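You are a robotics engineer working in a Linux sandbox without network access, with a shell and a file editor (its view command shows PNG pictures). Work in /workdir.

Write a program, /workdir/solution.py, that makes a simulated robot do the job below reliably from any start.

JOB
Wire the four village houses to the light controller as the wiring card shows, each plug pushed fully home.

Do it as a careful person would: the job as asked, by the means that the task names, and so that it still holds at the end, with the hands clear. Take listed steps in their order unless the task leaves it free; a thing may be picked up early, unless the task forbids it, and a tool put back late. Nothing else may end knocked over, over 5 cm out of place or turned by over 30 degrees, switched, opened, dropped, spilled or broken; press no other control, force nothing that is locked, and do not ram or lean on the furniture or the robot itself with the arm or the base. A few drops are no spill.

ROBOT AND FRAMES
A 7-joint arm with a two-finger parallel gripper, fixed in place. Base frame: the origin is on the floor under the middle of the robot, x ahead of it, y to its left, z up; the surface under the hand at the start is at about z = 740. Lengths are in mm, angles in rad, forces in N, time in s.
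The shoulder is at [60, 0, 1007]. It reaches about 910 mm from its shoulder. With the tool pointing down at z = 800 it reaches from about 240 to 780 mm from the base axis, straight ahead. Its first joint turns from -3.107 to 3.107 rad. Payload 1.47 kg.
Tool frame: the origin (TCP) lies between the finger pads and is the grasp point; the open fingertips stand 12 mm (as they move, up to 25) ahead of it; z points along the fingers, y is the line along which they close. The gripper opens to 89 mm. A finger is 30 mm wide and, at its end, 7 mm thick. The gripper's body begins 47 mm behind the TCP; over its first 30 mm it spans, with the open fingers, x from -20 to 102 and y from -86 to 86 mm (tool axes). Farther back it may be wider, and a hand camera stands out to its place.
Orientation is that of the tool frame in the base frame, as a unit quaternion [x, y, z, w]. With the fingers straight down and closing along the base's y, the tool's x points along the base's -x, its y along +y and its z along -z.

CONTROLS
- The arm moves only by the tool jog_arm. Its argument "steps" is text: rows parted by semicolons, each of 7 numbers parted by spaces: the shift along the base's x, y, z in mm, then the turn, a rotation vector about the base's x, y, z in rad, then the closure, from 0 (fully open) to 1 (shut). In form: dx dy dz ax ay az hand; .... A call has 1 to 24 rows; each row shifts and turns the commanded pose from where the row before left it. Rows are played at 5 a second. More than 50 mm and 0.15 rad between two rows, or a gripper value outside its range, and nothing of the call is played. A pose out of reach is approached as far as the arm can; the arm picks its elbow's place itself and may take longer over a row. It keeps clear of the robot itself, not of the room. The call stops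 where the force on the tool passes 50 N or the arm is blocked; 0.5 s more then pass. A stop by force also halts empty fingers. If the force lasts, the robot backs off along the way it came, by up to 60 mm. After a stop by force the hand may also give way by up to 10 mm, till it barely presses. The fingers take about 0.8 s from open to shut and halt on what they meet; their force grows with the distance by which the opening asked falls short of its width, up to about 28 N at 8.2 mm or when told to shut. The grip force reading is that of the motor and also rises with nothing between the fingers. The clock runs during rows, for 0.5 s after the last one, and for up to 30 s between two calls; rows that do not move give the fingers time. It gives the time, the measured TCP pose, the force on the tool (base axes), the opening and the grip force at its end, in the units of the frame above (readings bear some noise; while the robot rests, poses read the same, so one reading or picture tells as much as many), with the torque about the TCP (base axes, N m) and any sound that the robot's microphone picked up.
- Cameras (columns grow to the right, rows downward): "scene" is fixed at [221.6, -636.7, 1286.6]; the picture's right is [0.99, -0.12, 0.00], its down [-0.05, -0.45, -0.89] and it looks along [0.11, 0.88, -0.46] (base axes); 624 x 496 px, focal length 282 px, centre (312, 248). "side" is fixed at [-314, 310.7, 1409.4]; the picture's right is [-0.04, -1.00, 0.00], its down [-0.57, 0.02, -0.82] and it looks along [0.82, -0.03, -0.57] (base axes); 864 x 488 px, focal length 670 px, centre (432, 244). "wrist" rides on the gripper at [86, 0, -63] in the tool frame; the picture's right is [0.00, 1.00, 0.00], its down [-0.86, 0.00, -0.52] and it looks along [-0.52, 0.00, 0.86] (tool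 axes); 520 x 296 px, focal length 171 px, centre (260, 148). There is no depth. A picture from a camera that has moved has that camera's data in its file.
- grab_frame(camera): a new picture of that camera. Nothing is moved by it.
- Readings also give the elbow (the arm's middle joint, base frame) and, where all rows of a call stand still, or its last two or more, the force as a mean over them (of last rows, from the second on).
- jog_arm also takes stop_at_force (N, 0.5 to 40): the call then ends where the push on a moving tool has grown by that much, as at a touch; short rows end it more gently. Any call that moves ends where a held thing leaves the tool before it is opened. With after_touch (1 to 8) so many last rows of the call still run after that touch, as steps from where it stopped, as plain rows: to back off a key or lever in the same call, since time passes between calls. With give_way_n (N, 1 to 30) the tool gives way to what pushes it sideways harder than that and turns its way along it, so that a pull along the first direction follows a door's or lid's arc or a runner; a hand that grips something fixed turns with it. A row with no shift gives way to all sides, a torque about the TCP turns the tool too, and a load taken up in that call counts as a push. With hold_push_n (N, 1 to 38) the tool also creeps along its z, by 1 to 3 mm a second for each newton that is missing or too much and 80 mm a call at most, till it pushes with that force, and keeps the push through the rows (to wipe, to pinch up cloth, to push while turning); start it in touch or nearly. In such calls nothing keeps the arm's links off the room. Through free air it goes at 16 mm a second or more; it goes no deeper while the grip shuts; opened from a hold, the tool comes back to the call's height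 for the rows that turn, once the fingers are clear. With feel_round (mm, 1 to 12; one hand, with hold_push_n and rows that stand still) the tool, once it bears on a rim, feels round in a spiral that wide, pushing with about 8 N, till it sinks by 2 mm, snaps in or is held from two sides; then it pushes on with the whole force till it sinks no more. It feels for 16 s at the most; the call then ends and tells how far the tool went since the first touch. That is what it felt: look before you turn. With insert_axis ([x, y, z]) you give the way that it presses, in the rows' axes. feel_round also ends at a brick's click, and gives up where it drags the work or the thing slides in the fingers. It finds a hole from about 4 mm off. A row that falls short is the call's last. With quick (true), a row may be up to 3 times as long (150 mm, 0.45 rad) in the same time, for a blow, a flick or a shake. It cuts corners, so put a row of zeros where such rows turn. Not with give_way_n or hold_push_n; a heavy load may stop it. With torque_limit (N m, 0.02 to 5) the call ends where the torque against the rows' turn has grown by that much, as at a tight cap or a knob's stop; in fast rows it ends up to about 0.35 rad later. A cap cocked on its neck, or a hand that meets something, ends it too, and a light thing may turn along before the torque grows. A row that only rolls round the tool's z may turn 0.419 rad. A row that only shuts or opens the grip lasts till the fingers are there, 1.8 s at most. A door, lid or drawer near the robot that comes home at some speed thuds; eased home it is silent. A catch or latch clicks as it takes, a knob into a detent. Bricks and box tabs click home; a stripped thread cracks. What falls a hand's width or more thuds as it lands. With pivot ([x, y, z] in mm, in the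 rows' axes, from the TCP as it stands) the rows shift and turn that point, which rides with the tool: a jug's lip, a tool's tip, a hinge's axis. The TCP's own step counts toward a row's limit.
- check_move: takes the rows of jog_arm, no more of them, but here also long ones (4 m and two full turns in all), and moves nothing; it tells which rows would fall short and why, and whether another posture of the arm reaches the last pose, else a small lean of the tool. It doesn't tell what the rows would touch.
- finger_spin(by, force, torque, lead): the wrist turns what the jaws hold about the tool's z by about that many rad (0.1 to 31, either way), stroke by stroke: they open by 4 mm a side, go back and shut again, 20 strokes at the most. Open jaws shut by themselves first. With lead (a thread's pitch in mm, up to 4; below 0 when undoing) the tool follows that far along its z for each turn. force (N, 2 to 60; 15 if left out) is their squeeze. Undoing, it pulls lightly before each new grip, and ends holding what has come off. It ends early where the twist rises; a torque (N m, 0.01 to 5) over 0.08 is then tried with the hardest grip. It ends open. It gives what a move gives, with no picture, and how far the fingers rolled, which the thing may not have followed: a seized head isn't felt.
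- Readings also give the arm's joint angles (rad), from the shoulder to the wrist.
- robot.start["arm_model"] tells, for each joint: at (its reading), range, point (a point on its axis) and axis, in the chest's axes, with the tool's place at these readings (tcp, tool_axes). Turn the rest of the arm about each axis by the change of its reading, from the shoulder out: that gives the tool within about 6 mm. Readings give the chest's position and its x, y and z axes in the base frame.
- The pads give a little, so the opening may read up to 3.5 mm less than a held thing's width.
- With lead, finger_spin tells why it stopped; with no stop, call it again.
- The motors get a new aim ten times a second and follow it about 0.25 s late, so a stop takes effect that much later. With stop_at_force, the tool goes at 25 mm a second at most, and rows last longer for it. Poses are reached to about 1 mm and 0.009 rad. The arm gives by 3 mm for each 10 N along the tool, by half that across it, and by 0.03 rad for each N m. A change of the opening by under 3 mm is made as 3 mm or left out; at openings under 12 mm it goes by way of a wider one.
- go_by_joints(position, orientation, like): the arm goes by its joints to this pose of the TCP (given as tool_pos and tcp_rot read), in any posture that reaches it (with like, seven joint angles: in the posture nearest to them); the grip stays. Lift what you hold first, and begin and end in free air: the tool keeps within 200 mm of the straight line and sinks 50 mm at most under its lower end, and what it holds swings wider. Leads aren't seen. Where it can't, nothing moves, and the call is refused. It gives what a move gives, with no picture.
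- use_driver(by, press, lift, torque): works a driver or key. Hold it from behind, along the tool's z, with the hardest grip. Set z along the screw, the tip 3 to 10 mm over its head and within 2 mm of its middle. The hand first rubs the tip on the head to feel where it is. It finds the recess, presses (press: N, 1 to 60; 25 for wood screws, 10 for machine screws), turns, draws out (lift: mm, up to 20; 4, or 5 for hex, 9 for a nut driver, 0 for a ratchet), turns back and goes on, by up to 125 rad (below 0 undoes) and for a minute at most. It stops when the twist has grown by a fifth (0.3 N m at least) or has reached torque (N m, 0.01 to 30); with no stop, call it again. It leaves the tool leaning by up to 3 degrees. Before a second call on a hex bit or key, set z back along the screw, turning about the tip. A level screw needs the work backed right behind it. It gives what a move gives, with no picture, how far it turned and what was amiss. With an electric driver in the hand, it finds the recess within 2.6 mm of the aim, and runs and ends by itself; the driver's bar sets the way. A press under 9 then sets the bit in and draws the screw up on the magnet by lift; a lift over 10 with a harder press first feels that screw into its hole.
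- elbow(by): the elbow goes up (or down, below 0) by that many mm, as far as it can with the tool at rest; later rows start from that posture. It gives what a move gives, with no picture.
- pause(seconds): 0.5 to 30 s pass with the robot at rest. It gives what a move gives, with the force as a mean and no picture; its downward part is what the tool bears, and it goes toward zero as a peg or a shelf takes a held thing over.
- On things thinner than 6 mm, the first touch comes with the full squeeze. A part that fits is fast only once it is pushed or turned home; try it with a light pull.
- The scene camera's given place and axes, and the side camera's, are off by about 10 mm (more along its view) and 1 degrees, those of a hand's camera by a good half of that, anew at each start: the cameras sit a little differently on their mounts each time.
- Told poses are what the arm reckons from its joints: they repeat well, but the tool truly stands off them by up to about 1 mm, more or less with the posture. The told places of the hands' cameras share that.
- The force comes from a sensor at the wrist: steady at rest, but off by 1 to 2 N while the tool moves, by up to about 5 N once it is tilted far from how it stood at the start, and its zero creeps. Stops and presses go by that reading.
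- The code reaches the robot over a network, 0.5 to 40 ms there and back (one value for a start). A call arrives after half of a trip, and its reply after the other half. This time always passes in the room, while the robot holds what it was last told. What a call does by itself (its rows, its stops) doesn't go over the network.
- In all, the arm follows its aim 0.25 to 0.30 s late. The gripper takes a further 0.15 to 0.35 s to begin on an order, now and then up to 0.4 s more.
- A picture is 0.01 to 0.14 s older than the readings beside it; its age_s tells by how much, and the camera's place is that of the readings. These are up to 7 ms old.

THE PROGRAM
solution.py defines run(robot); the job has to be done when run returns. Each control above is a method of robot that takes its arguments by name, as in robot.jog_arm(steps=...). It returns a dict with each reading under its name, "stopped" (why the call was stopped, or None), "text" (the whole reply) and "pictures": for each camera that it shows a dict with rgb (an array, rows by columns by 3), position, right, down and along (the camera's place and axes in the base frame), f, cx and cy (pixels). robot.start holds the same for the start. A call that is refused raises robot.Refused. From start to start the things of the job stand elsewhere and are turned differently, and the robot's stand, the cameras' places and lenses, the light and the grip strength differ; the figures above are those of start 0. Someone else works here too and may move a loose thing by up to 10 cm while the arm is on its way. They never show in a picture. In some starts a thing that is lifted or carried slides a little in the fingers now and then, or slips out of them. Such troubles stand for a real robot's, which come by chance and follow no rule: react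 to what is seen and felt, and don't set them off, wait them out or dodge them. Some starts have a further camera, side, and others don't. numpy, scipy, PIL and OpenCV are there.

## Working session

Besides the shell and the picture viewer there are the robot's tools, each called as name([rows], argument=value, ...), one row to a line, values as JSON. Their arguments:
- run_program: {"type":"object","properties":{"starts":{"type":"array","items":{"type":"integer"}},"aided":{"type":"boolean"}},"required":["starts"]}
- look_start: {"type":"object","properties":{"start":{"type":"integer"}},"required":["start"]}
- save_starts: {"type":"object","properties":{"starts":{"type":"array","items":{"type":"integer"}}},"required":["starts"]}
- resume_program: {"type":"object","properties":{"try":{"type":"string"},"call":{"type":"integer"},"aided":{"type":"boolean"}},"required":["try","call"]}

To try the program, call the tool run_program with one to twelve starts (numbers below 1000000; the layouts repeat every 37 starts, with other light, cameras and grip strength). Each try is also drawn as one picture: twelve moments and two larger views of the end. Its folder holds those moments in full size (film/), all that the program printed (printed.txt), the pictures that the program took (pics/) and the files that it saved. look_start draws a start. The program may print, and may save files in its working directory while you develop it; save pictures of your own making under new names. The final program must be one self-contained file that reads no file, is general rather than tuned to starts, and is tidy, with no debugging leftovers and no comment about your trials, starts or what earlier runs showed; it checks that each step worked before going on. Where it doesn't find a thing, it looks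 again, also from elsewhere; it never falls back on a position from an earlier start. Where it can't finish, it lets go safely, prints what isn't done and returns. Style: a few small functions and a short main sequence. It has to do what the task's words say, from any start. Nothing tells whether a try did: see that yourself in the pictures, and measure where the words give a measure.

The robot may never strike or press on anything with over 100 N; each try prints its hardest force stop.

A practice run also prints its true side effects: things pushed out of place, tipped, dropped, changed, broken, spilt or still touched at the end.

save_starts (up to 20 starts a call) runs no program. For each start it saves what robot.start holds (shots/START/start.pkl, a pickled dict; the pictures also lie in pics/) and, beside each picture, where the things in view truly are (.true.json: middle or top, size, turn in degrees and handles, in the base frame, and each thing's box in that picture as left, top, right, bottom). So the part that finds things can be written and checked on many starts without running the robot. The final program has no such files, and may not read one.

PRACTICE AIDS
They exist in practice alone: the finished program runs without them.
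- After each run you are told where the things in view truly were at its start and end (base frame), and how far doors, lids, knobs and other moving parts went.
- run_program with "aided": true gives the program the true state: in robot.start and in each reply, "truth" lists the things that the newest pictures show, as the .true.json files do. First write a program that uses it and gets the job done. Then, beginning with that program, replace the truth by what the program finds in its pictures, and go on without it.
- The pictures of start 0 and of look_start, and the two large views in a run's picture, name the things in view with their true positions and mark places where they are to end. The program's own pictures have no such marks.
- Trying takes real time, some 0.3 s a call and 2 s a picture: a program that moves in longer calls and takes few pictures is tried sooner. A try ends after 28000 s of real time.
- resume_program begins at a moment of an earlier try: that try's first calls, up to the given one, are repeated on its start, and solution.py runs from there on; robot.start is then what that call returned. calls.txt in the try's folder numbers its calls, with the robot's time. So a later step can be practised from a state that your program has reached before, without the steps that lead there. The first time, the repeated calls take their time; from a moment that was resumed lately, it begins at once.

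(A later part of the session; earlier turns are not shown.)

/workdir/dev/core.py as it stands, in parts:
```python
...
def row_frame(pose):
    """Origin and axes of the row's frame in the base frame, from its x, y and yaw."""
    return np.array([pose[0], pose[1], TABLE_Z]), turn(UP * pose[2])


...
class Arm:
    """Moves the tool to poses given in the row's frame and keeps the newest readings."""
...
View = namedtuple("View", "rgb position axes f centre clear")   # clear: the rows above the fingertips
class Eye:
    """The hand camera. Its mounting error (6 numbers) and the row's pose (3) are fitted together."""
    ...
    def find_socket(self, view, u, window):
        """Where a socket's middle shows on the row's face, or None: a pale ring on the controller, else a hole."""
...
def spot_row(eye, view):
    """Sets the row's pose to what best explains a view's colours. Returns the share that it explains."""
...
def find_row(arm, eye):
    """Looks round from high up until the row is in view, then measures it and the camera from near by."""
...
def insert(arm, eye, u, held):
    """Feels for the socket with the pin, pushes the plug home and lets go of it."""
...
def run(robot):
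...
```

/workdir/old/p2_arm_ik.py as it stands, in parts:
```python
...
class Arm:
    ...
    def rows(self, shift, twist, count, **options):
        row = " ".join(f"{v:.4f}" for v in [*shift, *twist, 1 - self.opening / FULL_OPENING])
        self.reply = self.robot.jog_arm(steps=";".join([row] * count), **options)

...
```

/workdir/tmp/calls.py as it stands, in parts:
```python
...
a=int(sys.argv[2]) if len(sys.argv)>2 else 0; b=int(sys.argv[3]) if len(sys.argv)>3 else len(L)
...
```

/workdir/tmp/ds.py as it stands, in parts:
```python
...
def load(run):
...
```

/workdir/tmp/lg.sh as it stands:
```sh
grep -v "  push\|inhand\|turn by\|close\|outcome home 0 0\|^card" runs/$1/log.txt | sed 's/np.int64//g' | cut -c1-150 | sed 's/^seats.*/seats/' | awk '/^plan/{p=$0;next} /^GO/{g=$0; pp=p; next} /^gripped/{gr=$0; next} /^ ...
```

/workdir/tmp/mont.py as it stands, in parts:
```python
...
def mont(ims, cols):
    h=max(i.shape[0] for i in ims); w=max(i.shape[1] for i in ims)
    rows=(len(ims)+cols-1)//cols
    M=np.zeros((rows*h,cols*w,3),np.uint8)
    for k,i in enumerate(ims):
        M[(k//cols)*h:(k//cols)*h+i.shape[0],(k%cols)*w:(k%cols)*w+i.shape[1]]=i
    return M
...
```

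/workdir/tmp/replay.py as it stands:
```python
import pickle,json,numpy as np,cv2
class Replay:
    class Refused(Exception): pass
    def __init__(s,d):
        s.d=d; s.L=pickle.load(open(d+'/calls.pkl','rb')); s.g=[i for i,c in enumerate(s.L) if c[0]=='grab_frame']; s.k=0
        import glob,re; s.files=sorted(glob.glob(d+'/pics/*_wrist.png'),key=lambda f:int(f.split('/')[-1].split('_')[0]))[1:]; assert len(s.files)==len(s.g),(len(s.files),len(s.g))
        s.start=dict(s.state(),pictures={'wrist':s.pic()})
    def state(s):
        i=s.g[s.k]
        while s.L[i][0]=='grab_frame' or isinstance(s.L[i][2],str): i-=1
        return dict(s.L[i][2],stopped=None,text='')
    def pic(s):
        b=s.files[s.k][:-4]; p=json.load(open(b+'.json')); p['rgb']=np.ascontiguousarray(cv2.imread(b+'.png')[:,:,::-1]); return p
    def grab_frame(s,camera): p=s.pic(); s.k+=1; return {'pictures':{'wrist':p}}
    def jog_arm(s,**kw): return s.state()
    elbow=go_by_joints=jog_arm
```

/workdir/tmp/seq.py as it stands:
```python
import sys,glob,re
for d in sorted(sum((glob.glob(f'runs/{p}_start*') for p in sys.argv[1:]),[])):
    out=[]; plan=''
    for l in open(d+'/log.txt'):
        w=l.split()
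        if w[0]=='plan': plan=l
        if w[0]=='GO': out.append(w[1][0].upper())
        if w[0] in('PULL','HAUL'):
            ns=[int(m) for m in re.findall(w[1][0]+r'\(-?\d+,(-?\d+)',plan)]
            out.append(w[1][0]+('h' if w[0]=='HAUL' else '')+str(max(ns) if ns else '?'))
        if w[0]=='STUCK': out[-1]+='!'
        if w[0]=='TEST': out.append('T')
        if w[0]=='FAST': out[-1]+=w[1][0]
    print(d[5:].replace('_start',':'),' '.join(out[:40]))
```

run_program(starts=[106,108,111,113,116,118,123,127,131,132,134,136], aided=false)

```text
start 106: the program ran to its end; ended at 1394 s after 828 calls; force stops 1, the hardest at 53 N; side effects: none; picture: runs/020_start106/film.png
truly, at the start (base frame, mm): white lead middle [386.0, 338.0, 742.0]; white plug middle [480.0, 218.0, 746.0], turned 45.0 degrees; white plug middle [511.0, 250.0, 746.0], turned 45.0 degrees; green lead middle [619.0, -72.0, 742.0]; green plug middle [507.0, 32.0, 746.0], turned 39.0 degrees; green plug middle [541.0, 60.0, 746.0], turned 39.0 degrees; red lead middle [345.0, 448.0, 742.0]; red plug middle [455.0, 342.0, 746.0], turned 54.0 degrees; red plug middle [480.0, 378.0, 746.0], turned 54.0 degrees; blue lead middle [742.0, 81.0, 742.0]; blue plug middle [624.0, 163.0, 746.0], turned 64.0 degrees; blue plug middle [643.0, 202.0, 746.0], turned 64.0 degrees
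truly, at the end (base frame, mm): white lead middle [447.0, 352.0, 768.0]; white plug middle [554.0, 332.0, 780.0], turned -44.0 degrees; white plug middle [374.0, 512.0, 780.0], turned -44.0 degrees; green lead middle [473.0, 289.0, 760.0]; green plug middle [455.0, 431.0, 780.0], turned -45.0 degrees; green plug middle [619.0, 267.0, 780.0], turned 135.0 degrees; red lead middle [551.0, 246.0, 756.0]; red plug middle [686.0, 201.0, 780.0], turned 135.0 degrees; red plug middle [522.0, 365.0, 780.0], turned 135.0 degrees; blue lead middle [562.0, 170.0, 759.0]; blue plug middle [586.0, 300.0, 780.0], turned -47.0 degrees; blue plug middle [767.0, 120.0, 780.0], turned -46.0 degrees
white lead: a move was stopped
white lead: something lies under the fingers
white lead: a move was stopped
white lead: something lies under the fingers
All eight plugs are home.
real s 2818 calls 828

start 108: the program ran to its end; ended at 41 s after 34 calls; force stops 0; side effects: none; picture: runs/020_start108/film.png
truly, at the start (base frame, mm): white lead middle [310.0, 448.0, 743.0]; white plug middle [408.0, 331.0, 746.0], turned 52.0 degrees; white plug middle [437.0, 364.0, 746.0], turned 45.0 degrees; green lead middle [570.0, 64.0, 742.0]; green plug middle [453.0, 162.0, 746.0], turned 42.0 degrees; green plug middle [485.0, 192.0, 746.0], turned 42.0 degrees; red lead middle [341.0, 488.0, 743.0]; red plug middle [471.0, 410.0, 746.0], turned 66.0 degrees; red plug middle [490.0, 449.0, 746.0], turned 67.0 degrees; blue lead middle [693.0, 181.0, 742.0]; blue plug middle [589.0, 280.0, 746.0], turned 54.0 degrees; blue plug middle [615.0, 315.0, 746.0], turned 54.0 degrees
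truly, at the end (base frame, mm): white lead middle [310.0, 448.0, 743.0]; white plug middle [408.0, 331.0, 746.0], turned 52.0 degrees; white plug middle [437.0, 364.0, 746.0], turned 45.0 degrees; green lead middle [570.0, 64.0, 742.0]; green plug middle [453.0, 162.0, 746.0], turned 42.0 degrees; green plug middle [485.0, 192.0, 746.0], turned 42.0 degrees; red lead middle [341.0, 488.0, 743.0]; red plug middle [471.0, 410.0, 746.0], turned 66.0 degrees; red plug middle [490.0, 449.0, 746.0], turned 67.0 degrees; blue lead middle [693.0, 181.0, 742.0]; blue plug middle [589.0, 280.0, 746.0], turned 54.0 degrees; blue plug middle [615.0, 315.0, 746.0], turned 54.0 degrees; thin candle middle [955.0, -170.0, 783.0], turned -135.0 degrees; pyramid turntable middle [1039.0, -106.0, 830.0], turned -135.0 degrees
Giving up: the row of houses was not found
Not done: no plug is home in barn, church, school, mill, outlet 1, outlet 2, outlet 3, outlet 4
real s 33 calls 34

start 111: the program ran to its end; ended at 773 s after 487 calls; force stops 0; side effects: none; picture: runs/020_start111/film.png
truly, at the start (base frame, mm): white lead middle [332.0, 421.0, 742.0]; white plug middle [427.0, 300.0, 746.0], turned 46.0 degrees; white plug middle [457.0, 333.0, 746.0], turned 46.0 degrees; green lead middle [553.0, 145.0, 742.0]; green plug middle [401.0, 156.0, 746.0], turned 78.0 degrees; green plug middle [410.0, 199.0, 746.0], turned 78.0 degrees; red lead middle [252.0, 569.0, 742.0]; red plug middle [374.0, 475.0, 746.0], turned 49.0 degrees; red plug middle [377.0, 490.0, 746.0], turned 57.0 degrees; blue lead middle [643.0, 189.0, 743.0]; blue plug middle [498.0, 228.0, 746.0], turned 71.0 degrees; blue plug middle [512.0, 270.0, 746.0], turned 71.0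 degrees
truly, at the end (base frame, mm): white lead middle [321.0, 437.0, 766.0]; white plug middle [483.0, 403.0, 780.0], turned 134.0 degrees; white plug middle [303.0, 583.0, 781.0], turned 140.0 degrees; green lead middle [371.0, 319.0, 756.0]; green plug middle [384.0, 502.0, 780.0], turned -45.0 degrees; green plug middle [548.0, 338.0, 780.0], turned -45.0 degrees; red lead middle [485.0, 346.0, 756.0]; red plug middle [615.0, 271.0, 781.0], turned 134.0 degrees; red plug middle [451.0, 435.0, 780.0], turned 136.0 degrees; blue lead middle [600.0, 211.0, 761.0]; blue plug middle [516.0, 371.0, 780.0], turned -45.0 degrees; blue plug middle [696.0, 190.0, 780.0], turned -45.0 degrees
white lead: the plug did not go into its socket
All eight plugs are home.
real s 1256 calls 487

start 113: the program ran to its end; ended at 871 s after 522 calls; force stops 0; side effects: none; picture: runs/020_start113/film.png
truly, at the start (base frame, mm): white lead middle [175.0, 286.0, 742.0]; white plug middle [295.0, 191.0, 746.0], turned 60.0 degrees; white plug middle [317.0, 228.0, 746.0], turned 60.0 degrees; green lead middle [537.0, 84.0, 742.0]; green plug middle [385.0, 103.0, 746.0], turned 74.0 degrees; green plug middle [397.0, 146.0, 746.0], turned 74.0 degrees; red lead middle [249.0, 351.0, 742.0]; red plug middle [389.0, 291.0, 746.0], turned 75.0 degrees; red plug middle [401.0, 333.0, 746.0], turned 75.0 degrees; blue lead middle [714.0, 45.0, 743.0]; blue plug middle [616.0, 143.0, 746.0], turned 57.0 degrees; blue plug middle [640.0, 180.0, 746.0], turned 57.0 degrees
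truly, at the end (base frame, mm): white lead middle [332.0, 292.0, 756.0]; white plug middle [519.0, 297.0, 780.0], turned 135.0 degrees; white plug middle [338.0, 477.0, 780.0], turned 136.0 degrees; green lead middle [417.0, 224.0, 758.0]; green plug middle [584.0, 232.0, 780.0], turned -45.0 degrees; green plug middle [420.0, 396.0, 780.0], turned -45.0 degrees; red lead middle [483.0, 165.0, 758.0]; red plug middle [650.0, 165.0, 780.0], turned 134.0 degrees; red plug middle [486.0, 329.0, 780.0], turned 135.0 degrees; blue lead middle [537.0, 84.0, 755.0]; blue plug middle [551.0, 264.0, 780.0], turned -44.0 degrees; blue plug middle [731.0, 84.0, 779.0], turned -47.0 degrees
blue lead: a move was stopped
All eight plugs are home.
real s 1513 calls 522

start 116: the program ran to its end; ended at 579 s after 396 calls; force stops 0; side effects: none; picture: runs/020_start116/film.png
truly, at the start (base frame, mm): white lead middle [414.0, 190.0, 742.0]; white plug middle [334.0, 60.0, 746.0], turned -24.0 degrees; white plug middle [374.0, 43.0, 746.0], turned -24.0 degrees; green lead middle [351.0, -286.0, 742.0]; green plug middle [271.0, -155.0, 746.0], turned 23.0 degrees; green plug middle [312.0, -138.0, 746.0], turned 23.0 degrees; red lead middle [309.0, 49.0, 744.0]; red plug middle [368.0, -89.0, 746.0], turned 30.0 degrees; red plug middle [406.0, -67.0, 746.0], turned 30.0 degrees; blue lead middle [503.0, -357.0, 742.0]; blue plug middle [452.0, -224.0, 746.0], turned 28.0 degrees; blue plug middle [491.0, -203.0, 746.0], turned 28.0 degrees
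truly, at the end (base frame, mm): white lead middle [391.0, 22.0, 756.0]; white plug middle [527.0, -107.0, 780.0], turned 89.0 degrees; white plug middle [527.0, 148.0, 780.0], turned 90.0 degrees; green lead middle [388.0, -84.0, 754.0]; green plug middle [527.0, 33.0, 780.0], turned -90.0 degrees; green plug middle [527.0, -199.0, 780.0], turned -91.0 degrees; red lead middle [409.0, -171.0, 762.0]; red plug middle [527.0, -293.0, 780.0], turned 89.0 degrees; red plug middle [527.0, -61.0, 780.0], turned 90.0 degrees; blue lead middle [391.0, -266.0, 755.0]; blue plug middle [527.0, -153.0, 780.0], turned -90.0 degrees; blue plug middle [526.0, -408.0, 780.0], turned -90.0 degrees
All eight plugs are home.
real s 907 calls 396

start 118: the program ran to its end; ended at 680 s after 440 calls; force stops 0; side effects: none; picture: runs/020_start118/film.png
truly, at the start (base frame, mm): white lead middle [110.0, 348.0, 725.0]; white plug middle [247.0, 283.0, 746.0], turned 76.0 degrees; white plug middle [257.0, 326.0, 746.0], turned 77.0 degrees; green lead middle [588.0, 24.0, 742.0]; green plug middle [472.0, 124.0, 746.0], turned 41.0 degrees; green plug middle [505.0, 153.0, 746.0], turned 41.0 degrees; red lead middle [362.0, 469.0, 742.0]; red plug middle [418.0, 338.0, 746.0], turned 13.0 degrees; red plug middle [461.0, 348.0, 746.0], turned 13.0 degrees; blue lead middle [704.0, 128.0, 742.0]; blue plug middle [582.0, 201.0, 746.0], turned 69.0 degrees; blue plug middle [598.0, 243.0, 746.0], turned 69.0 degrees
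truly, at the end (base frame, mm): white lead middle [388.0, 397.0, 754.0]; white plug middle [519.0, 368.0, 780.0], turned 134.0 degrees; white plug middle [338.0, 548.0, 780.0], turned 137.0 degrees; green lead middle [420.0, 300.0, 761.0]; green plug middle [420.0, 467.0, 780.0], turned -45.0 degrees; green plug middle [584.0, 302.0, 780.0], turned -45.0 degrees; red lead middle [513.0, 276.0, 772.0]; red plug middle [650.0, 236.0, 780.0], turned 135.0 degrees; red plug middle [486.0, 400.0, 780.0], turned 135.0 degrees; blue lead middle [538.0, 159.0, 754.0]; blue plug middle [551.0, 335.0, 780.0], turned -44.0 degrees; blue plug middle [731.0, 155.0, 780.0], turned -46.0 degrees
white lead: the plug is not where it was
All eight plugs are home.
real s 1106 calls 440

start 123: the program ran to its end; ended at 684 s after 433 calls; force stops 0; side effects: none; picture: runs/020_start123/film.png
truly, at the start (base frame, mm): white lead middle [88.0, 426.0, 742.0]; white plug middle [193.0, 315.0, 746.0], turned 52.0 degrees; white plug middle [220.0, 350.0, 746.0], turned 52.0 degrees; green lead middle [439.0, 58.0, 741.0]; green plug middle [386.0, 201.0, 746.0], turned 12.0 degrees; green plug middle [429.0, 210.0, 746.0], turned 12.0 degrees; red lead middle [226.0, 550.0, 742.0]; red plug middle [313.0, 424.0, 746.0], turned 43.0 degrees; red plug middle [345.0, 454.0, 746.0], turned 43.0 degrees; blue lead middle [635.0, 194.0, 742.0]; blue plug middle [502.0, 241.0, 746.0], turned 81.0 degrees; blue plug middle [508.0, 285.0, 746.0], turned 81.0 degrees; wiring card middle [617.0, 634.0, 917.0], turned -39.0 degrees
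truly, at the end (base frame, mm): white lead middle [306.0, 411.0, 757.0]; white plug middle [448.0, 438.0, 780.0], turned 136.0 degrees; white plug middle [268.0, 618.0, 780.0], turned 136.0 degrees; green lead middle [385.0, 363.0, 764.0]; green plug middle [513.0, 373.0, 780.0], turned -44.0 degrees; green plug middle [349.0, 537.0, 780.0], turned -43.0 degrees; red lead middle [382.0, 331.0, 755.0]; red plug middle [579.0, 307.0, 780.0], turned 134.0 degrees; red plug middle [416.0, 471.0, 780.0], turned 135.0 degrees; blue lead middle [462.0, 280.0, 761.0]; blue plug middle [661.0, 226.0, 780.0], turned -47.0 degrees; blue plug middle [480.0, 406.0, 780.0], turned -45.0 degrees
All eight plugs are home.
real s 1244 calls 433

start 127: the program ran to its end; ended at 819 s after 521 calls; force stops 0; side effects: none; picture: runs/020_start127/film.png
truly, at the start (base frame, mm): white lead middle [237.0, 320.0, 740.0]; white plug middle [375.0, 256.0, 746.0], turned 73.0 degrees; white plug middle [388.0, 298.0, 746.0], turned 73.0 degrees; green lead middle [485.0, 60.0, 734.0]; green plug middle [408.0, 191.0, 746.0], turned 19.0 degrees; green plug middle [449.0, 206.0, 746.0], turned 19.0 degrees; red lead middle [372.0, 494.0, 742.0]; red plug middle [436.0, 354.0, 746.0], turned 33.0 degrees; red plug middle [473.0, 378.0, 746.0], turned 33.0 degrees; blue lead middle [778.0, 152.0, 742.0]; blue plug middle [658.0, 221.0, 746.0], turned 74.0 degrees; blue plug middle [670.0, 263.0, 746.0], turned 74.0 degrees
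truly, at the end (base frame, mm): white lead middle [386.0, 415.0, 764.0]; white plug middle [554.0, 403.0, 779.0], turned 136.0 degrees; white plug middle [374.0, 583.0, 780.0], turned 135.0 degrees; green lead middle [424.0, 340.0, 757.0]; green plug middle [454.0, 502.0, 780.0], turned -46.0 degrees; green plug middle [619.0, 338.0, 780.0], turned -46.0 degrees; red lead middle [511.0, 306.0, 762.0]; red plug middle [686.0, 271.0, 780.0], turned 135.0 degrees; red plug middle [522.0, 435.0, 780.0], turned 135.0 degrees; blue lead middle [569.0, 200.0, 757.0]; blue plug middle [587.0, 370.0, 780.0], turned -45.0 degrees; blue plug middle [767.0, 190.0, 780.0], turned -46.0 degrees; scrap tray middle [28.0, 820.0, 760.0], turned -45.0 degrees
blue lead: something lies under the fingers
white lead: the plug could not be carried to its socket
All eight plugs are home.
real s 1369 calls 521

start 131: the program ran to its end; ended at 831 s after 524 calls; force stops 0; side effects: none; picture: runs/020_start131/film.png
truly, at the start (base frame, mm): white lead middle [103.0, 449.0, 742.0]; white plug middle [181.0, 318.0, 746.0], turned 39.0 degrees; white plug middle [216.0, 346.0, 746.0], turned 39.0 degrees; green lead middle [422.0, 119.0, 742.0]; green plug middle [283.0, 181.0, 746.0], turned 58.0 degrees; green plug middle [306.0, 219.0, 746.0], turned 58.0 degrees; red lead middle [188.0, 430.0, 742.0]; red plug middle [288.0, 310.0, 746.0], turned 67.0 degrees; red plug middle [305.0, 351.0, 746.0], turned 67.0 degrees; blue lead middle [542.0, 168.0, 742.0]; blue plug middle [406.0, 235.0, 746.0], turned 55.0 degrees; blue plug middle [431.0, 272.0, 746.0], turned 55.0 degrees; wiring card middle [555.0, 622.0, 917.0], turned -42.0 degrees
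truly, at the end (base frame, mm): white lead middle [261.0, 361.0, 758.0]; white plug middle [448.0, 368.0, 780.0], turned 135.0 degrees; white plug middle [268.0, 548.0, 780.0], turned 135.0 degrees; green lead middle [402.0, 293.0, 764.0]; green plug middle [349.0, 466.0, 779.0], turned -44.0 degrees; green plug middle [513.0, 302.0, 780.0], turned -45.0 degrees; red lead middle [448.0, 325.0, 766.0]; red plug middle [579.0, 236.0, 780.0], turned 135.0 degrees; red plug middle [415.0, 400.0, 780.0], turned -45.0 degrees; blue lead middle [495.0, 189.0, 759.0]; blue plug middle [480.0, 335.0, 780.0], turned -45.0 degrees; blue plug middle [661.0, 155.0, 780.0], turned -46.0 degrees; thin candle middle [884.0, -240.0, 783.0], turned -135.0 degrees; pyramid turntable middle [969.0, -177.0, 830.0], turned -135.0 degrees; thin candle middle [928.0, -284.0, 783.0], turned -135.0 degrees
blue lead: the plug could not be carried to its socket
red lead: a move was stopped
All eight plugs are home.
real s 1432 calls 524

start 132: the program ran to its end; ended at 675 s after 422 calls; force stops 0; side effects: none; picture: runs/020_start132/film.png
truly, at the start (base frame, mm): white lead middle [302.0, 444.0, 742.0]; white plug middle [306.0, 292.0, 746.0], turned 10.0 degrees; white plug middle [350.0, 299.0, 746.0], turned 10.0 degrees; green lead middle [578.0, -9.0, 741.0]; green plug middle [502.0, 124.0, 746.0], turned 21.0 degrees; green plug middle [543.0, 140.0, 746.0], turned 21.0 degrees; red lead middle [345.0, 538.0, 743.0]; red plug middle [372.0, 393.0, 746.0], turned 11.0 degrees; red plug middle [415.0, 402.0, 746.0], turned 11.0 degrees; blue lead middle [629.0, 229.0, 742.0]; blue plug middle [500.0, 294.0, 746.0], turned 70.0 degrees; blue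 plug middle [515.0, 335.0, 746.0], turned 70.0 degrees
truly, at the end (base frame, mm): white lead middle [419.0, 478.0, 754.0]; white plug middle [554.0, 403.0, 780.0], turned 134.0 degrees; white plug middle [374.0, 583.0, 780.0], turned 135.0 degrees; green lead middle [442.0, 318.0, 757.0]; green plug middle [455.0, 502.0, 780.0], turned -45.0 degrees; green plug middle [619.0, 338.0, 780.0], turned -45.0 degrees; red lead middle [547.0, 317.0, 767.0]; red plug middle [686.0, 271.0, 780.0], turned 135.0 degrees; red plug middle [522.0, 435.0, 780.0], turned 136.0 degrees; blue lead middle [627.0, 202.0, 770.0]; blue plug middle [586.0, 370.0, 780.0], turned 134.0 degrees; blue plug middle [767.0, 190.0, 780.0], turned -45.0 degrees
All eight plugs are home.
real s 1130 calls 422

start 134: the program ran to its end; ended at 747 s after 484 calls; force stops 0; side effects: none; picture: runs/020_start134/film.png
truly, at the start (base frame, mm): white lead middle [296.0, 332.0, 742.0]; white plug middle [366.0, 196.0, 746.0], turned 35.0 degrees; white plug middle [402.0, 221.0, 746.0], turned 35.0 degrees; green lead middle [511.0, -14.0, 744.0]; green plug middle [378.0, 56.0, 746.0], turned 49.0 degrees; green plug middle [404.0, 99.0, 746.0], turned 48.0 degrees; red lead middle [371.0, 406.0, 742.0]; red plug middle [458.0, 301.0, 746.0], turned 20.0 degrees; red plug middle [500.0, 316.0, 746.0], turned 21.0 degrees; blue lead middle [536.0, 24.0, 744.0]; blue plug middle [464.0, 159.0, 746.0], turned 23.0 degrees; blue plug middle [502.0, 171.0, 746.0], turned 18.0 degrees
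truly, at the end (base frame, mm): white lead middle [324.0, 344.0, 757.0]; white plug middle [483.0, 332.0, 780.0], turned 135.0 degrees; white plug middle [303.0, 512.0, 781.0], turned 135.0 degrees; green lead middle [390.0, 287.0, 760.0]; green plug middle [384.0, 431.0, 780.0], turned -46.0 degrees; green plug middle [548.0, 267.0, 780.0], turned -45.0 degrees; red lead middle [470.0, 219.0, 756.0]; red plug middle [451.0, 364.0, 780.0], turned 135.0 degrees; red plug middle [615.0, 201.0, 780.0], turned 135.0 degrees; blue lead middle [511.0, 113.0, 755.0]; blue plug middle [516.0, 300.0, 780.0], turned -45.0 degrees; blue plug middle [696.0, 119.0, 780.0], turned -46.0 degrees
red lead: the plug is not where it was
All eight plugs are home.
real s 1344 calls 484

start 136: the program ran to its end; ended at 738 s after 469 calls; force stops 0; side effects: none; picture: runs/020_start136/film.png
truly, at the start (base frame, mm): white lead middle [107.0, 298.0, 732.0]; white plug middle [214.0, 212.0, 746.0], turned 73.0 degrees; white plug middle [266.0, 254.0, 750.0], turned 71.0 degrees; green lead middle [499.0, -55.0, 742.0]; green plug middle [411.0, 70.0, 746.0], turned 27.0 degrees; green plug middle [451.0, 90.0, 746.0], turned 27.0 degrees; red lead middle [204.0, 280.0, 743.0]; red plug middle [348.0, 229.0, 746.0], turned 76.0 degrees; red plug middle [357.0, 271.0, 746.0], turned 79.0 degrees; blue lead middle [700.0, 41.0, 742.0]; blue plug middle [603.0, 158.0, 746.0], turned 31.0 degrees; blue plug middle [640.0, 181.0, 746.0], turned 32.0 degrees
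truly, at the end (base frame, mm): white lead middle [335.0, 323.0, 759.0]; white plug middle [484.0, 332.0, 780.0], turned 137.0 degrees; white plug middle [303.0, 512.0, 780.0], turned 136.0 degrees; green lead middle [384.0, 268.0, 761.0]; green plug middle [384.0, 431.0, 780.0], turned -45.0 degrees; green plug middle [548.0, 267.0, 780.0], turned -45.0 degrees; red lead middle [436.0, 260.0, 762.0]; red plug middle [615.0, 201.0, 780.0], turned 134.0 degrees; red plug middle [451.0, 365.0, 780.0], turned 134.0 degrees; blue lead middle [509.0, 117.0, 753.0]; blue plug middle [516.0, 300.0, 780.0], turned -45.0 degrees; blue plug middle [696.0, 119.0, 780.0], turned -46.0 degrees
All eight plugs are home.
real s 1308 calls 469
```

```bash
cd /workdir; cat > tmp/row.py <<'EOF'
import sys,glob; sys.path[:0]=['tmp','dev']
from replay import *
import core; core.LOG=lambda *a:None
np.set_printoptions(precision=2,suppress=True)
sp=core.spot_row; cal=core.Eye.calibrate
def spot(e,v): s=sp(e,v); print(' spot %.2f'%s,e.fit[6:],end=';'); return s
def calib(e,v,w): n=cal(e,v,w); print(' cal',n,end=';'); return n
core.spot_row=spot; core.Eye.calibrate=calib
for d in sorted(sum((glob.glob(f'runs/{p}') for p in sys.argv[1:]),[])):
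    print(d[5:],end=' ')
    r=Replay(d); arm=core.Arm(r); eye=core.Eye(arm)
    try: core.find_row(arm,eye); print(eye.fit[6:])
    except Exception as e: print(repr(e))
EOF
python3 tmp/row.py 019_start108 020_start108; python3 - <<'EOF'
import pickle,subprocess,glob,cv2,numpy as np,sys
sys.path.insert(0,'tmp'); from mont import mont
L=pickle.load(open('runs/020_start106/calls.pkl','rb'))
for i,(n,kw,r) in enumerate(L):
    if not isinstance(r,str) and r.get('stopped') and 'as much as was asked' not in r['stopped']:
        print(r['stopped']); print(subprocess.run(['python3','tmp/calls.py','020_start106',str(i-6),str(i+3)],capture_output=True,text=True).stdout)
fs=sorted(glob.glob('runs/020_start108/pics/*wrist.png'))[1:10]
cv2.imwrite('tmp/a.png',mont([cv2.imread(f) for f in fs],3))
EOF
python3 tmp/seq.py 020
```

```text
019_start108  spot 0.62 [546.31 436.08  -0.8 ]; spot 0.75 [558.89 426.19  -0.79]; cal 4; cal 5; cal 6; cal 6; cal 5;[544.72 431.04  -0.79]
020_start108  spot 0.62 [546.31 436.08  -0.8 ]; spot 0.75 [561.83 427.66  -0.81]; cal 0; spot 0.62 [548.24 428.82  -0.82]; spot 0.74 [563.33 427.4   -0.8 ]; cal 0; spot 0.42 [305.97 793.66  -1.05]; spot 0.45 [881.64  23.41  -0.87]; spot 0.72 [548.34 419.1   -0.75]; spot 0.75 [560.88 436.95  -0.8 ]; cal 0;Stuck('the row of houses was not found')
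stopped in row 1: the force on the tool passed its limit at 53 N (the readings are from after the stop); the commanded pose is now the measured one
669 jog_arm t 1152.7 [366.3 504.8 805.6] [ 0.47  0.65  0.64  1.8  -0.58  0.78 -2.52] F [-6.5, -11.2, 3.1] w 13.2 1x[2.48 1.77 0.36 0.00 0.00 0.00 1.00] {} 
670 jog_arm t 1153.4 [366.9 505.1 805.3] [ 0.47  0.65  0.65  1.79 -0.58  0.79 -2.52] F [-9.3, -14.4, 3.3] w 13.2 1x[2.67 1.58 0.99 0.00 0.00 0.00 1.00] {} 
671 jog_arm t 1154.2 [367.  505.2 805.5] [ 0.47  0.66  0.65  1.78 -0.58  0.8  -2.53] F [-13.9, -18.9, 5.7] w 13.2 1x[2.73 1.52 1.05 0.00 0.00 0.00 1.00] {} 
672 jog_arm t 1155.0 [367.1 505.3 805.6] [ 0.47  0.66  0.65  1.77 -0.57  0.81 -2.53] F [-16.0, -21.2, 3.5] w 13.2 1x[2.71 1.53 1.50 0.00 0.00 0.00 1.00] {} 
673 jog_arm t 1155.7 [367.3 505.5 805.8] [ 0.48  0.67  0.65  1.76 -0.57  0.82 -2.54] F [-20.4, -24.8, 3.6] w 13.2 1x[2.74 1.51 1.11 0.00 0.00 0.00 1.00] {} 
674 jog_arm t 1156.5 [367.4 505.8 806. ] [ 0.48  0.67  0.65  1.75 -0.57  0.83 -2.55] F [-23.9, -27.6, 3.9] w 13.2 1x[2.62 1.63 1.14 0.00 0.00 0.00 1.00] {} 
675 jog_arm t 1157.5 [371.5 509.7 806.4] [ 0.48  0.68  0.65  1.74 -0.57  0.83 -2.54] F [-4.3, -8.5, 3.6] w 12.7 1x[2.51 1.73 1.23 0.00 0.00 0.00 1.00] {} stopped in row 1: the force on the tool passed its limit at 53 N (the readings are from after the stop); the commanded pose is now the measured one
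676 jog_arm t 1158.2 [371.4 509.7 806.4] [ 0.48  0.68  0.65  1.74 -0.57  0.83 -2.54] F [-1.1, -2.1, -0.1] w 12.7 3x[-28.06 -28.17 0.00 0.00 0.00 0.00 1.00] {'stop_at_force': 7.0} stopped in row 1: the force on the tool changed by as much as was asked; the commanded pose now lies on the row's line, as far along as the tool got
677 jog_arm t 1159.2 [371.6 509.8 806.3] [ 0.48  0.68  0.65  1.74 -0.57  0.83 -2.54] F [-1.0, -3.3, 1.0] w 12.7 9x[0.00 0.00 -3.93 -0.00 0.00 0.00 1.00] {'stop_at_force': 4} stopped in row 2: the force on the tool changed by as much as was asked; the commanded pose now lies on the row's line, as far along as the tool got

020:106 R r-10 R b-38 B b-38 B g-214 G g-168 g-133 g-153 G w? W w-66 w-32! w-47 w? w-106! W! TF w?! w? W
020:108 
020:111 r-26 R R W w? W! W B B G G
020:113 B b-12 b-99! b-98 B R r-102 r-111 R g-205 G g? G W W
020:116 G G B b-49 B R R W W
020:118 W! W W B B R r? R G g-221 G
020:123 W W R R B b? B g-204 G g? G
020:127 G G b-30! b-29 B B R R W! w-201 W w-241 W TT
020:131 G g-132 G B! R r?! R b-136 b-143 B B W W TT
020:132 W W B B R r? r? r-23 R G G
020:134 G G r-14 r-20 R R! r-210 R B B w-143 W W
020:136 W w-194 W B B R R g-208 G g? g? G
```

View /workdir/tmp/a.png

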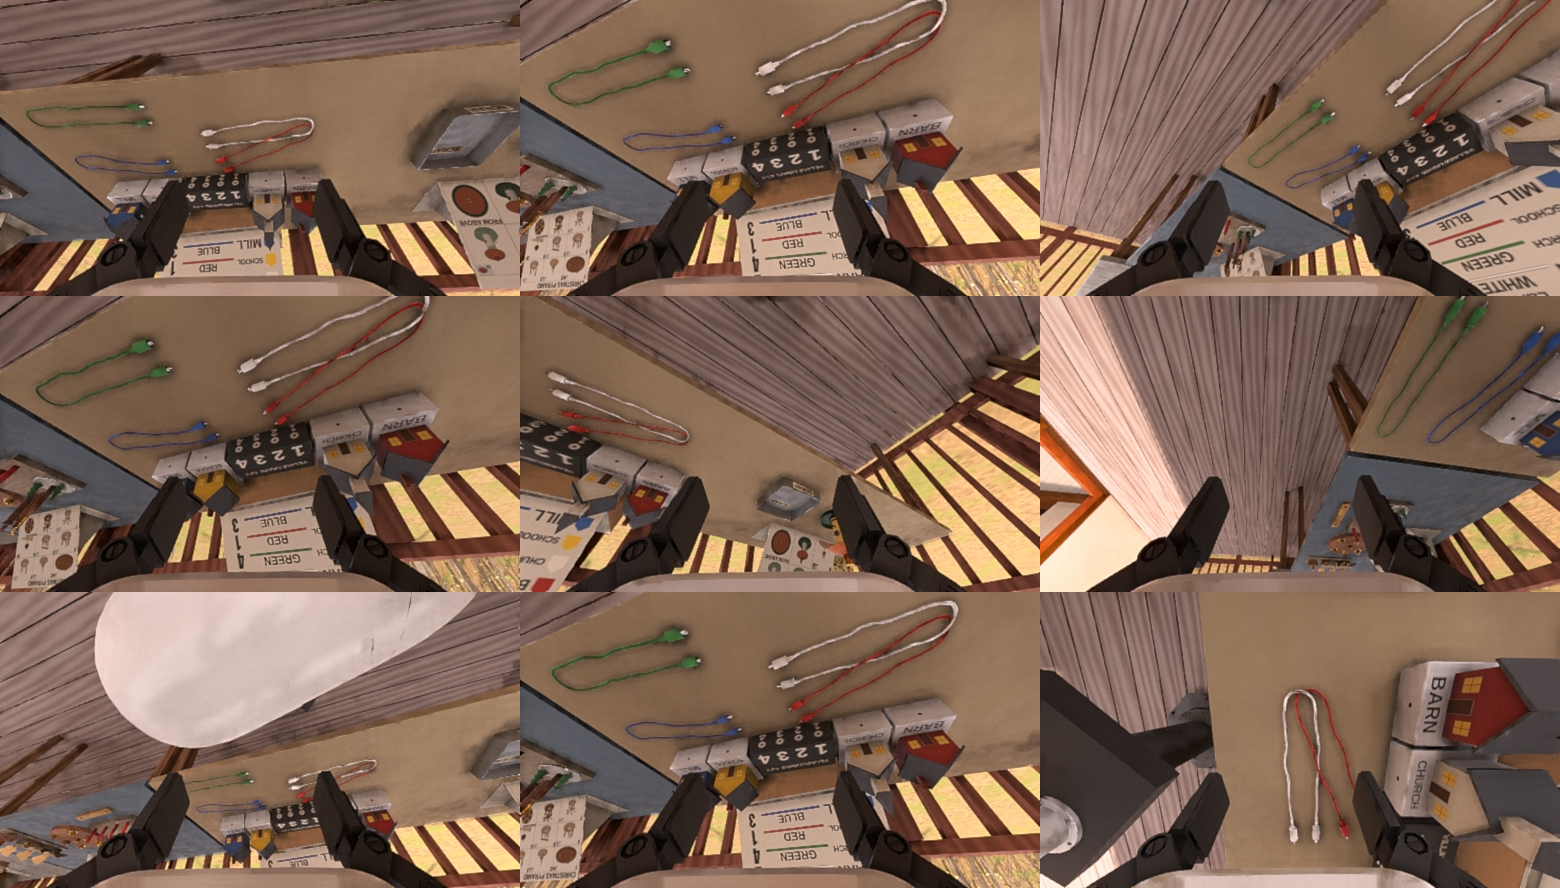

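```bash
cd /workdir; cat > tmp/row2.py <<'EOF'
import sys,glob,pickle; sys.path[:0]=['tmp','dev']
from replay import *
import core; core.LOG=lambda *a:None
from multiprocessing import Pool
def one(d):
    r=Replay(d); arm=core.Arm(r); eye=core.Eye(arm); views=[]
    sp=core.spot_row
    def spot(e,v): views.append(tuple(v)); return sp(e,v)
    core.spot_row=spot
    try: core.find_row(arm,eye); fit=eye.fit
    except Exception as e: fit=None
    core.spot_row=sp
    return d,fit,views,[tuple(s[0]) for s in eye.sightings]
if __name__=='__main__':
    with Pool(2) as p: out=p.map(one,sorted(sum((glob.glob(f'runs/{p}_start*') for p in sys.argv[1:]),[])))
    pickle.dump(out,open('tmp/rows.pkl','wb'))
EOF
python3 tmp/row2.py 016 017 018 019 020; cat > tmp/row3.py <<'EOF'
import sys,pickle,numpy as np; sys.path[:0]=['tmp','dev']
import core; core.LOG=lambda *a:None
from multiprocessing import Pool
R=pickle.load(open('tmp/rows.pkl','rb')); fits={d.split('start')[1]:f for d,f,_,_ in R if f is not None}
def one(k):
    d,_,views,_=R[k]; fit=fits[d.split('start')[1]]; o,ax=core.row_frame(fit[6:]); out=d[5:].replace('_start',':').ljust(8)
    for v in views[:2]:
        e=core.Eye.__new__(core.Eye); v=core.View(*v); s=core.spot_row(e,v); err=(np.r_[e.fit[6:8],740]-o)@ax
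        out+=' | %.2f %4.0f %4.0f %5.2f'%(s,err[0],err[1],e.fit[8]-fit[8])
    e.arm=type('A',(),{})(); offs=[e.find_socket(v,u,20) for u in core.SOCKETS]
    return out+' | '+' '.join('  .   ' if p is None else '%3.0f,%-3.0f'%(p[0]-u,p[2]-40.5) for p,u in zip(offs,core.SOCKETS))
if __name__=='__main__':
    seen=set(); ks=[k for k,r in enumerate(R) if r[1] is None or not(r[0].split('start')[1] in seen or seen.add(r[0].split('start')[1]))]
    with Pool(2) as p: print('\n'.join(p.map(one,ks)))
EOF
python3 tmp/row3.py
```

```text
016:100  | 0.90    4   -6 -0.00 | 0.80    1    1 -0.01 | -10,-8   -6,-7   -3,-6   -2,-5    .      .      .      .   
016:74   | 0.89   -3    0 -0.00 | 0.90   -3    4 -0.02 |   5,-5    5,-4    4,-3    3,-2    2,-1    .      .      .   
016:77   | 0.41 -732  -96  1.63 | 0.86    9   11 -0.00 |   .      .      .      .      .      .      .      .   
016:79   | 0.46 -875 -198  0.34 | 0.94   -6   -2  0.01 |   .      .      .      .      .      .      .      .   
016:81   | 0.86    2   -8  0.00 | 0.83    4   -1 -0.02 |   7,-5    5,-4    3,-3    2,-2    1,-2    .      .      .   
016:82   | 0.90    3   17  0.01 | 0.88    1   13  0.01 | -18,2   -13,2    -8,2    -5,2    -2,2     .      .      .   
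016:86   | 0.89    1    4 -0.01 | 0.93    2    6 -0.01 |   2,-4    3,-2    3,-1    3,-0    3,1     .      .      .   
016:89   | 0.88   23   17  0.01 | 0.86   20    7  0.01 |   .      .    -16,-0  -14,-0  -11,-0    .      .      .   
016:90   | 0.83   -2  -13  0.02 | 0.83    5   -7  0.02 |   5,3    -1,1    -4,-1   -5,-2    .      .      .      .   
016:95   | 0.90    0   -8  0.01 | 0.88    3   -6  0.02 |   4,5     0,3    -1,2    -2,1     .      .      .      .   
016:97   | 0.90    2  -17  0.01 | 0.85    1  -14  0.00 |   2,-1   -0,-2   -2,-2   -3,-2   -4,-3    .      .      .   
016:99   | 0.94    3   -2  0.02 | 0.87    1   -5  0.02 |   5,0     1,0    -1,0    -2,0    -2,0     .      .      .   
017:75   | 0.92    6    9 -0.02 | 0.90    5    8 -0.02 |  -5,-5   -1,-4    0,-3    1,-3    1,-2    .      .      .   
017:78   | 0.92    2   -7  0.01 | 0.88    2   -6  0.01 |  -3,0    -2,0    -2,0    -2,0    -2,0     .      .      .   
017:80   | 0.98   -3    5  0.00 | 0.98   -2    1  0.01 |  -5,2    -4,2    -3,3    -3,3    -3,4     .      .      .   
017:83   | 0.90    4    6  0.00 | 0.90    7    4  0.00 |  -2,4    -4,5    -4,5    -5,5    -5,5     .      .      .   
017:85   | 0.94   -3    9  0.01 | 0.96   -3    7  0.00 |   6,-1    5,-0    4,1     4,2     3,2     .      .      .   
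017:87   | 0.91    8   -5 -0.02 | 0.82    2   -2 -0.03 |  -4,-3    1,-2    3,-1    4,-1    4,-1    .      .      .   
018:394  | 0.91   -5   -4 -0.00 | 0.89  -10    2 -0.02 |  -3,-8    2,-6    4,-4    5,-3    5,-2    .      .      .   
018:417  | 0.70    9    1  0.00 | 0.90    7   -3  0.00 |  -1,1    -1,0    -2,1    -1,1    -1,1     .      .      .   
018:458  | 0.90   -7  -16 -0.01 | 0.84   -2   -8 -0.01 |   5,-4    3,-3    1,-3    0,-3    .      .      .      .   
018:498  | 0.41 -721 -130  1.64 | 0.96    2    4  0.00 |   .      .      .      .      .      .      .      .   
018:536  | 0.91    3    8 -0.03 | 0.87   -1    7 -0.02 |  -2,-4    1,-3    3,-2    3,-1    3,-0    .      .      .   
018:574  | 0.83   16    9  0.02 | 0.86   14    3  0.02 |  -4,4    -6,3    -7,3    -7,3    -7,3     .      .      .   
018:614  | 0.81   -3   -2 -0.02 | 0.78    7   -4 -0.01 |   3,-9    2,-8    0,-6   -1,-6    .      .      .      .   
018:656  | 0.47 -880 -206  0.33 | 0.98    6  -12 -0.01 |   .      .      .      .      .      .      .      .   
018:694  | 0.41 -878 -191  0.62 | 0.88   -7   -5  0.02 |   .      .      .      .      .      .      .      .   
018:732  | 0.86    5    8 -0.01 | 0.96   -1    5 -0.00 |  -7,1    -3,2     1,3     2,3     3,3     .      .      .   
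018:770  | 0.98   -4   -8 -0.01 | 0.89   -8   -1 -0.01 |  -8,-0   -3,0    -0,1     1,1     2,1     .      .      .   
019:105  | 0.85   -8  -11 -0.01 | 0.79    1  -11  0.01 |   2,3    -1,1    -3,1    -4,0     .      .      .      .   
019:106  | 0.92    7   -4 -0.01 | 0.87    7   -0 -0.02 | -10,-3   -6,-2   -3,-1   -2,-1   -2,-1    .      .      .   
019:107  | 0.92   10    0 -0.00 | 0.92    7    1 -0.01 |   1,-1    0,0     0,1     0,1    -0,1     .      .      .   
019:108  | 0.62   -2    5 -0.02 | 0.75   13    7 -0.00 |  -5,-13  -4,-12  -3,-10  -3,-9    .      .      .      .   
019:109  | 0.89    9    1 -0.01 | 0.89    8    3 -0.00 |  -5,-0   -3,-0   -2,0    -2,0    -1,0     .      .      .   
019:110  | 0.53 -877 -208  0.35 | 0.92   -3   -4 -0.01 |   .      .      .      .      .      .      .      .   
020:108  | 0.62   -2    5 -0.02 | 0.75   14   10 -0.02 |   .     -6,-17  -4,-13  -3,-12   .      .      .      .   
020:111  | 0.77    2    6 -0.03 | 0.75    3   10 -0.04 | -15,-19  -5,-15   0,-11   2,-9    .      .      .      .   
020:113  | 0.89  -13  -13  0.01 | 0.80   -2   -8 -0.00 |   8,1     4,1     1,1    -1,1     .      .      .      .   
020:116  | 0.50 -893 -210  0.32 | 0.87   -4   -4 -0.00 |   .      .      .      .      .      .      .      .   
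020:118  | 0.87    1   -4  0.01 | 0.90    3    4 -0.00 |  -1,-4   -1,-4   -2,-4   -2,-4    .      .      .      .   
020:123  | 0.79   -0  -10  0.00 | 0.88    3   -5  0.01 |  -2,1    -4,-0   -5,-1   -5,-1    .      .      .      .   
020:127  | 0.88   11   -4 -0.01 | 0.89    3    5 -0.03 |  -4,-2   -1,-1    1,0     2,1     2,1     .      .      .   
020:131  | 0.96   13   -4 -0.01 | 0.92   10   -1 -0.01 |  -2,-1   -2,-1   -2,-1   -2,-0   -1,-0    .      .      .   
020:132  | 0.92   -3   -1  0.01 | 0.92   -2    4 -0.00 |   7,3     4,3     2,3     1,3     .      .      .      .   
020:134  | 0.93   -2   -4  0.00 | 0.89    2   -2  0.01 |  -1,-0   -2,-0   -3,-0   -3,-0    .      .      .      .   
020:136  | 0.90  -12   -8  0.01 | 0.88  -11   -6 -0.00 |   5,-0    3,0     0,1    -1,1    -2,2     .      .      .   
```

```bash
cd /workdir && n=$(grep -n "STUCK white a move was stopped" runs/020_start106/log.txt | tail -1 | cut -d: -f1); sed -n "$((n-18)),$((n+45))p" runs/020_start106/log.txt | sed 's/np.int64//g' | cut -c1-230
```

```text
  push -29.37 [0.  0.1 0.2] 
  push -26.47 [-0.1  0.   0.2] 
  push -23.64 [ 1.8 -2.3  2.9] 
  push -23.22 [ 1.3 -6.3  3. ] 
  push -22.72 [  2.6 -12.1   4.3] 
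  push -22.23 [  2.7 -17.7   5. ] 
outcome blocked 0 0
  push -33.18 [-0.3  0.3 -0.2] 
  push -30.07 [-0.4 -0.2 -0.1] 
  push -26.68 [-0.2  0.1  0.1] 
  push -24.28 [ 1.2 -0.9 -0.1] 
  push -23.43 [ 1.7 -5.1  1.2] 
  push -22.86 [  2.6 -10.8   3.3] 
  push -22.23 [  2.9 -15.1   3.5] 
  push -22.09 [  2.8 -21.5   5.9] 
  push -21.94 [  2.9 -24.6   3.7] 
  push -21.66 [  2.3 -30.3   3.8] 
  push -21.38 [  1.8 -34.7   4.1] 
STUCK white a move was stopped [-276.3  -15.7   66.4] [ 3.  -9.1  3.6] 12.70 1157.50
seats 041_seats [] [((-278.0, 'white'), (-15)), ((-163.0, 'green'), (-12)), ((-69.0, 'red'), (-12)), ((-23.0, 'white'), (-12)), ((23.0, 'blue'), (-13)), ((69.0, 'green'), (-14)), ((163.0, 'red'), (-13)), ((278.0, 'blue'), (-13))]
TEST -278.00 -15
gripped 0.00 [0.3 0.4 0.5] [ 0.3 -1.8  0. ] 22.80
FAST False
plan 042_plan [] 1221.80
PULL white False [-198.8  -45.8] [-131.5  -93.9   27. ] 3.81 160 [-180. -255.]
STUCK white something lies under the fingers [-131.8  -93.6   32.5] [ 0.3 -2.   1.8] 22.30 1235.40
seats 043_seats [] [((-278.0, 'white'), None), ((-163.0, 'green'), (-13)), ((-69.0, 'red'), (-12)), ((-23.0, 'white'), (-12)), ((23.0, 'blue'), (-13)), ((69.0, 'green'), (-12)), ((163.0, 'red'), (-13)), ((278.0, 'blue'), (-12))]
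plan 044_plan [] 1269.90
PULL white False [-197.1  -45.6] [-179.3 -119.1   27. ] 3.31 108 [-260. -255.]
gripped 2.90 [ 0.2 -0.3  1.4] [ 0.3 -1.6 -0.3] 27.80
plan 045_plan w(-245,-188,123|0.87) 1314.60
GO white [-245.4 -188.2    6.4] -278.00
close 046_close w(-249,-184,122|0.77)
gripped 13.70 [-0.5  0.1  1.5] [ 0.4 -1.9  0.3] 28.30
turn by 5.71
inhand 047_inhand 13.70 [0.658, 0.443, 0.417, 2.012, -0.365, 0.63, -2.608]
  push -32.47 [0.1 0.3 0. ] 
  push -30.07 [ 0.1  0.1 -0.4] 
  push -27.81 [ 0.7 -2.1  0.3] 
  push -27.67 [  2.  -10.8   4.7] 
  push -27.53 [  1.7 -13.6   3.7] 
  push -22.16 [ 2.2 -9.4  0.9] 
  push -18.55 [ 1.5 -7.9  0.4] SNAP
  push -17.98 [  2.5 -14.1   3.2] 
outcome home 0 0
seats 048_seats [] [((-278.0, 'white'), (-13)), ((-163.0, 'green'), (-13)), ((-69.0, 'red'), (-12)), ((-23.0, 'white'), (-13)), ((23.0, 'blue'), (-13)), ((69.0, 'green'), (-13)), ((163.0, 'red'), (-14)), ((278.0, 'blue'), (-12))]
plan 049_plan []
home {163.0: 'red', -69.0: 'red', 23.0: 'blue', 278.0: 'blue', -163.0: 'green', 69.0: 'green', -23.0: 'white', -278.0: 'white'}
```

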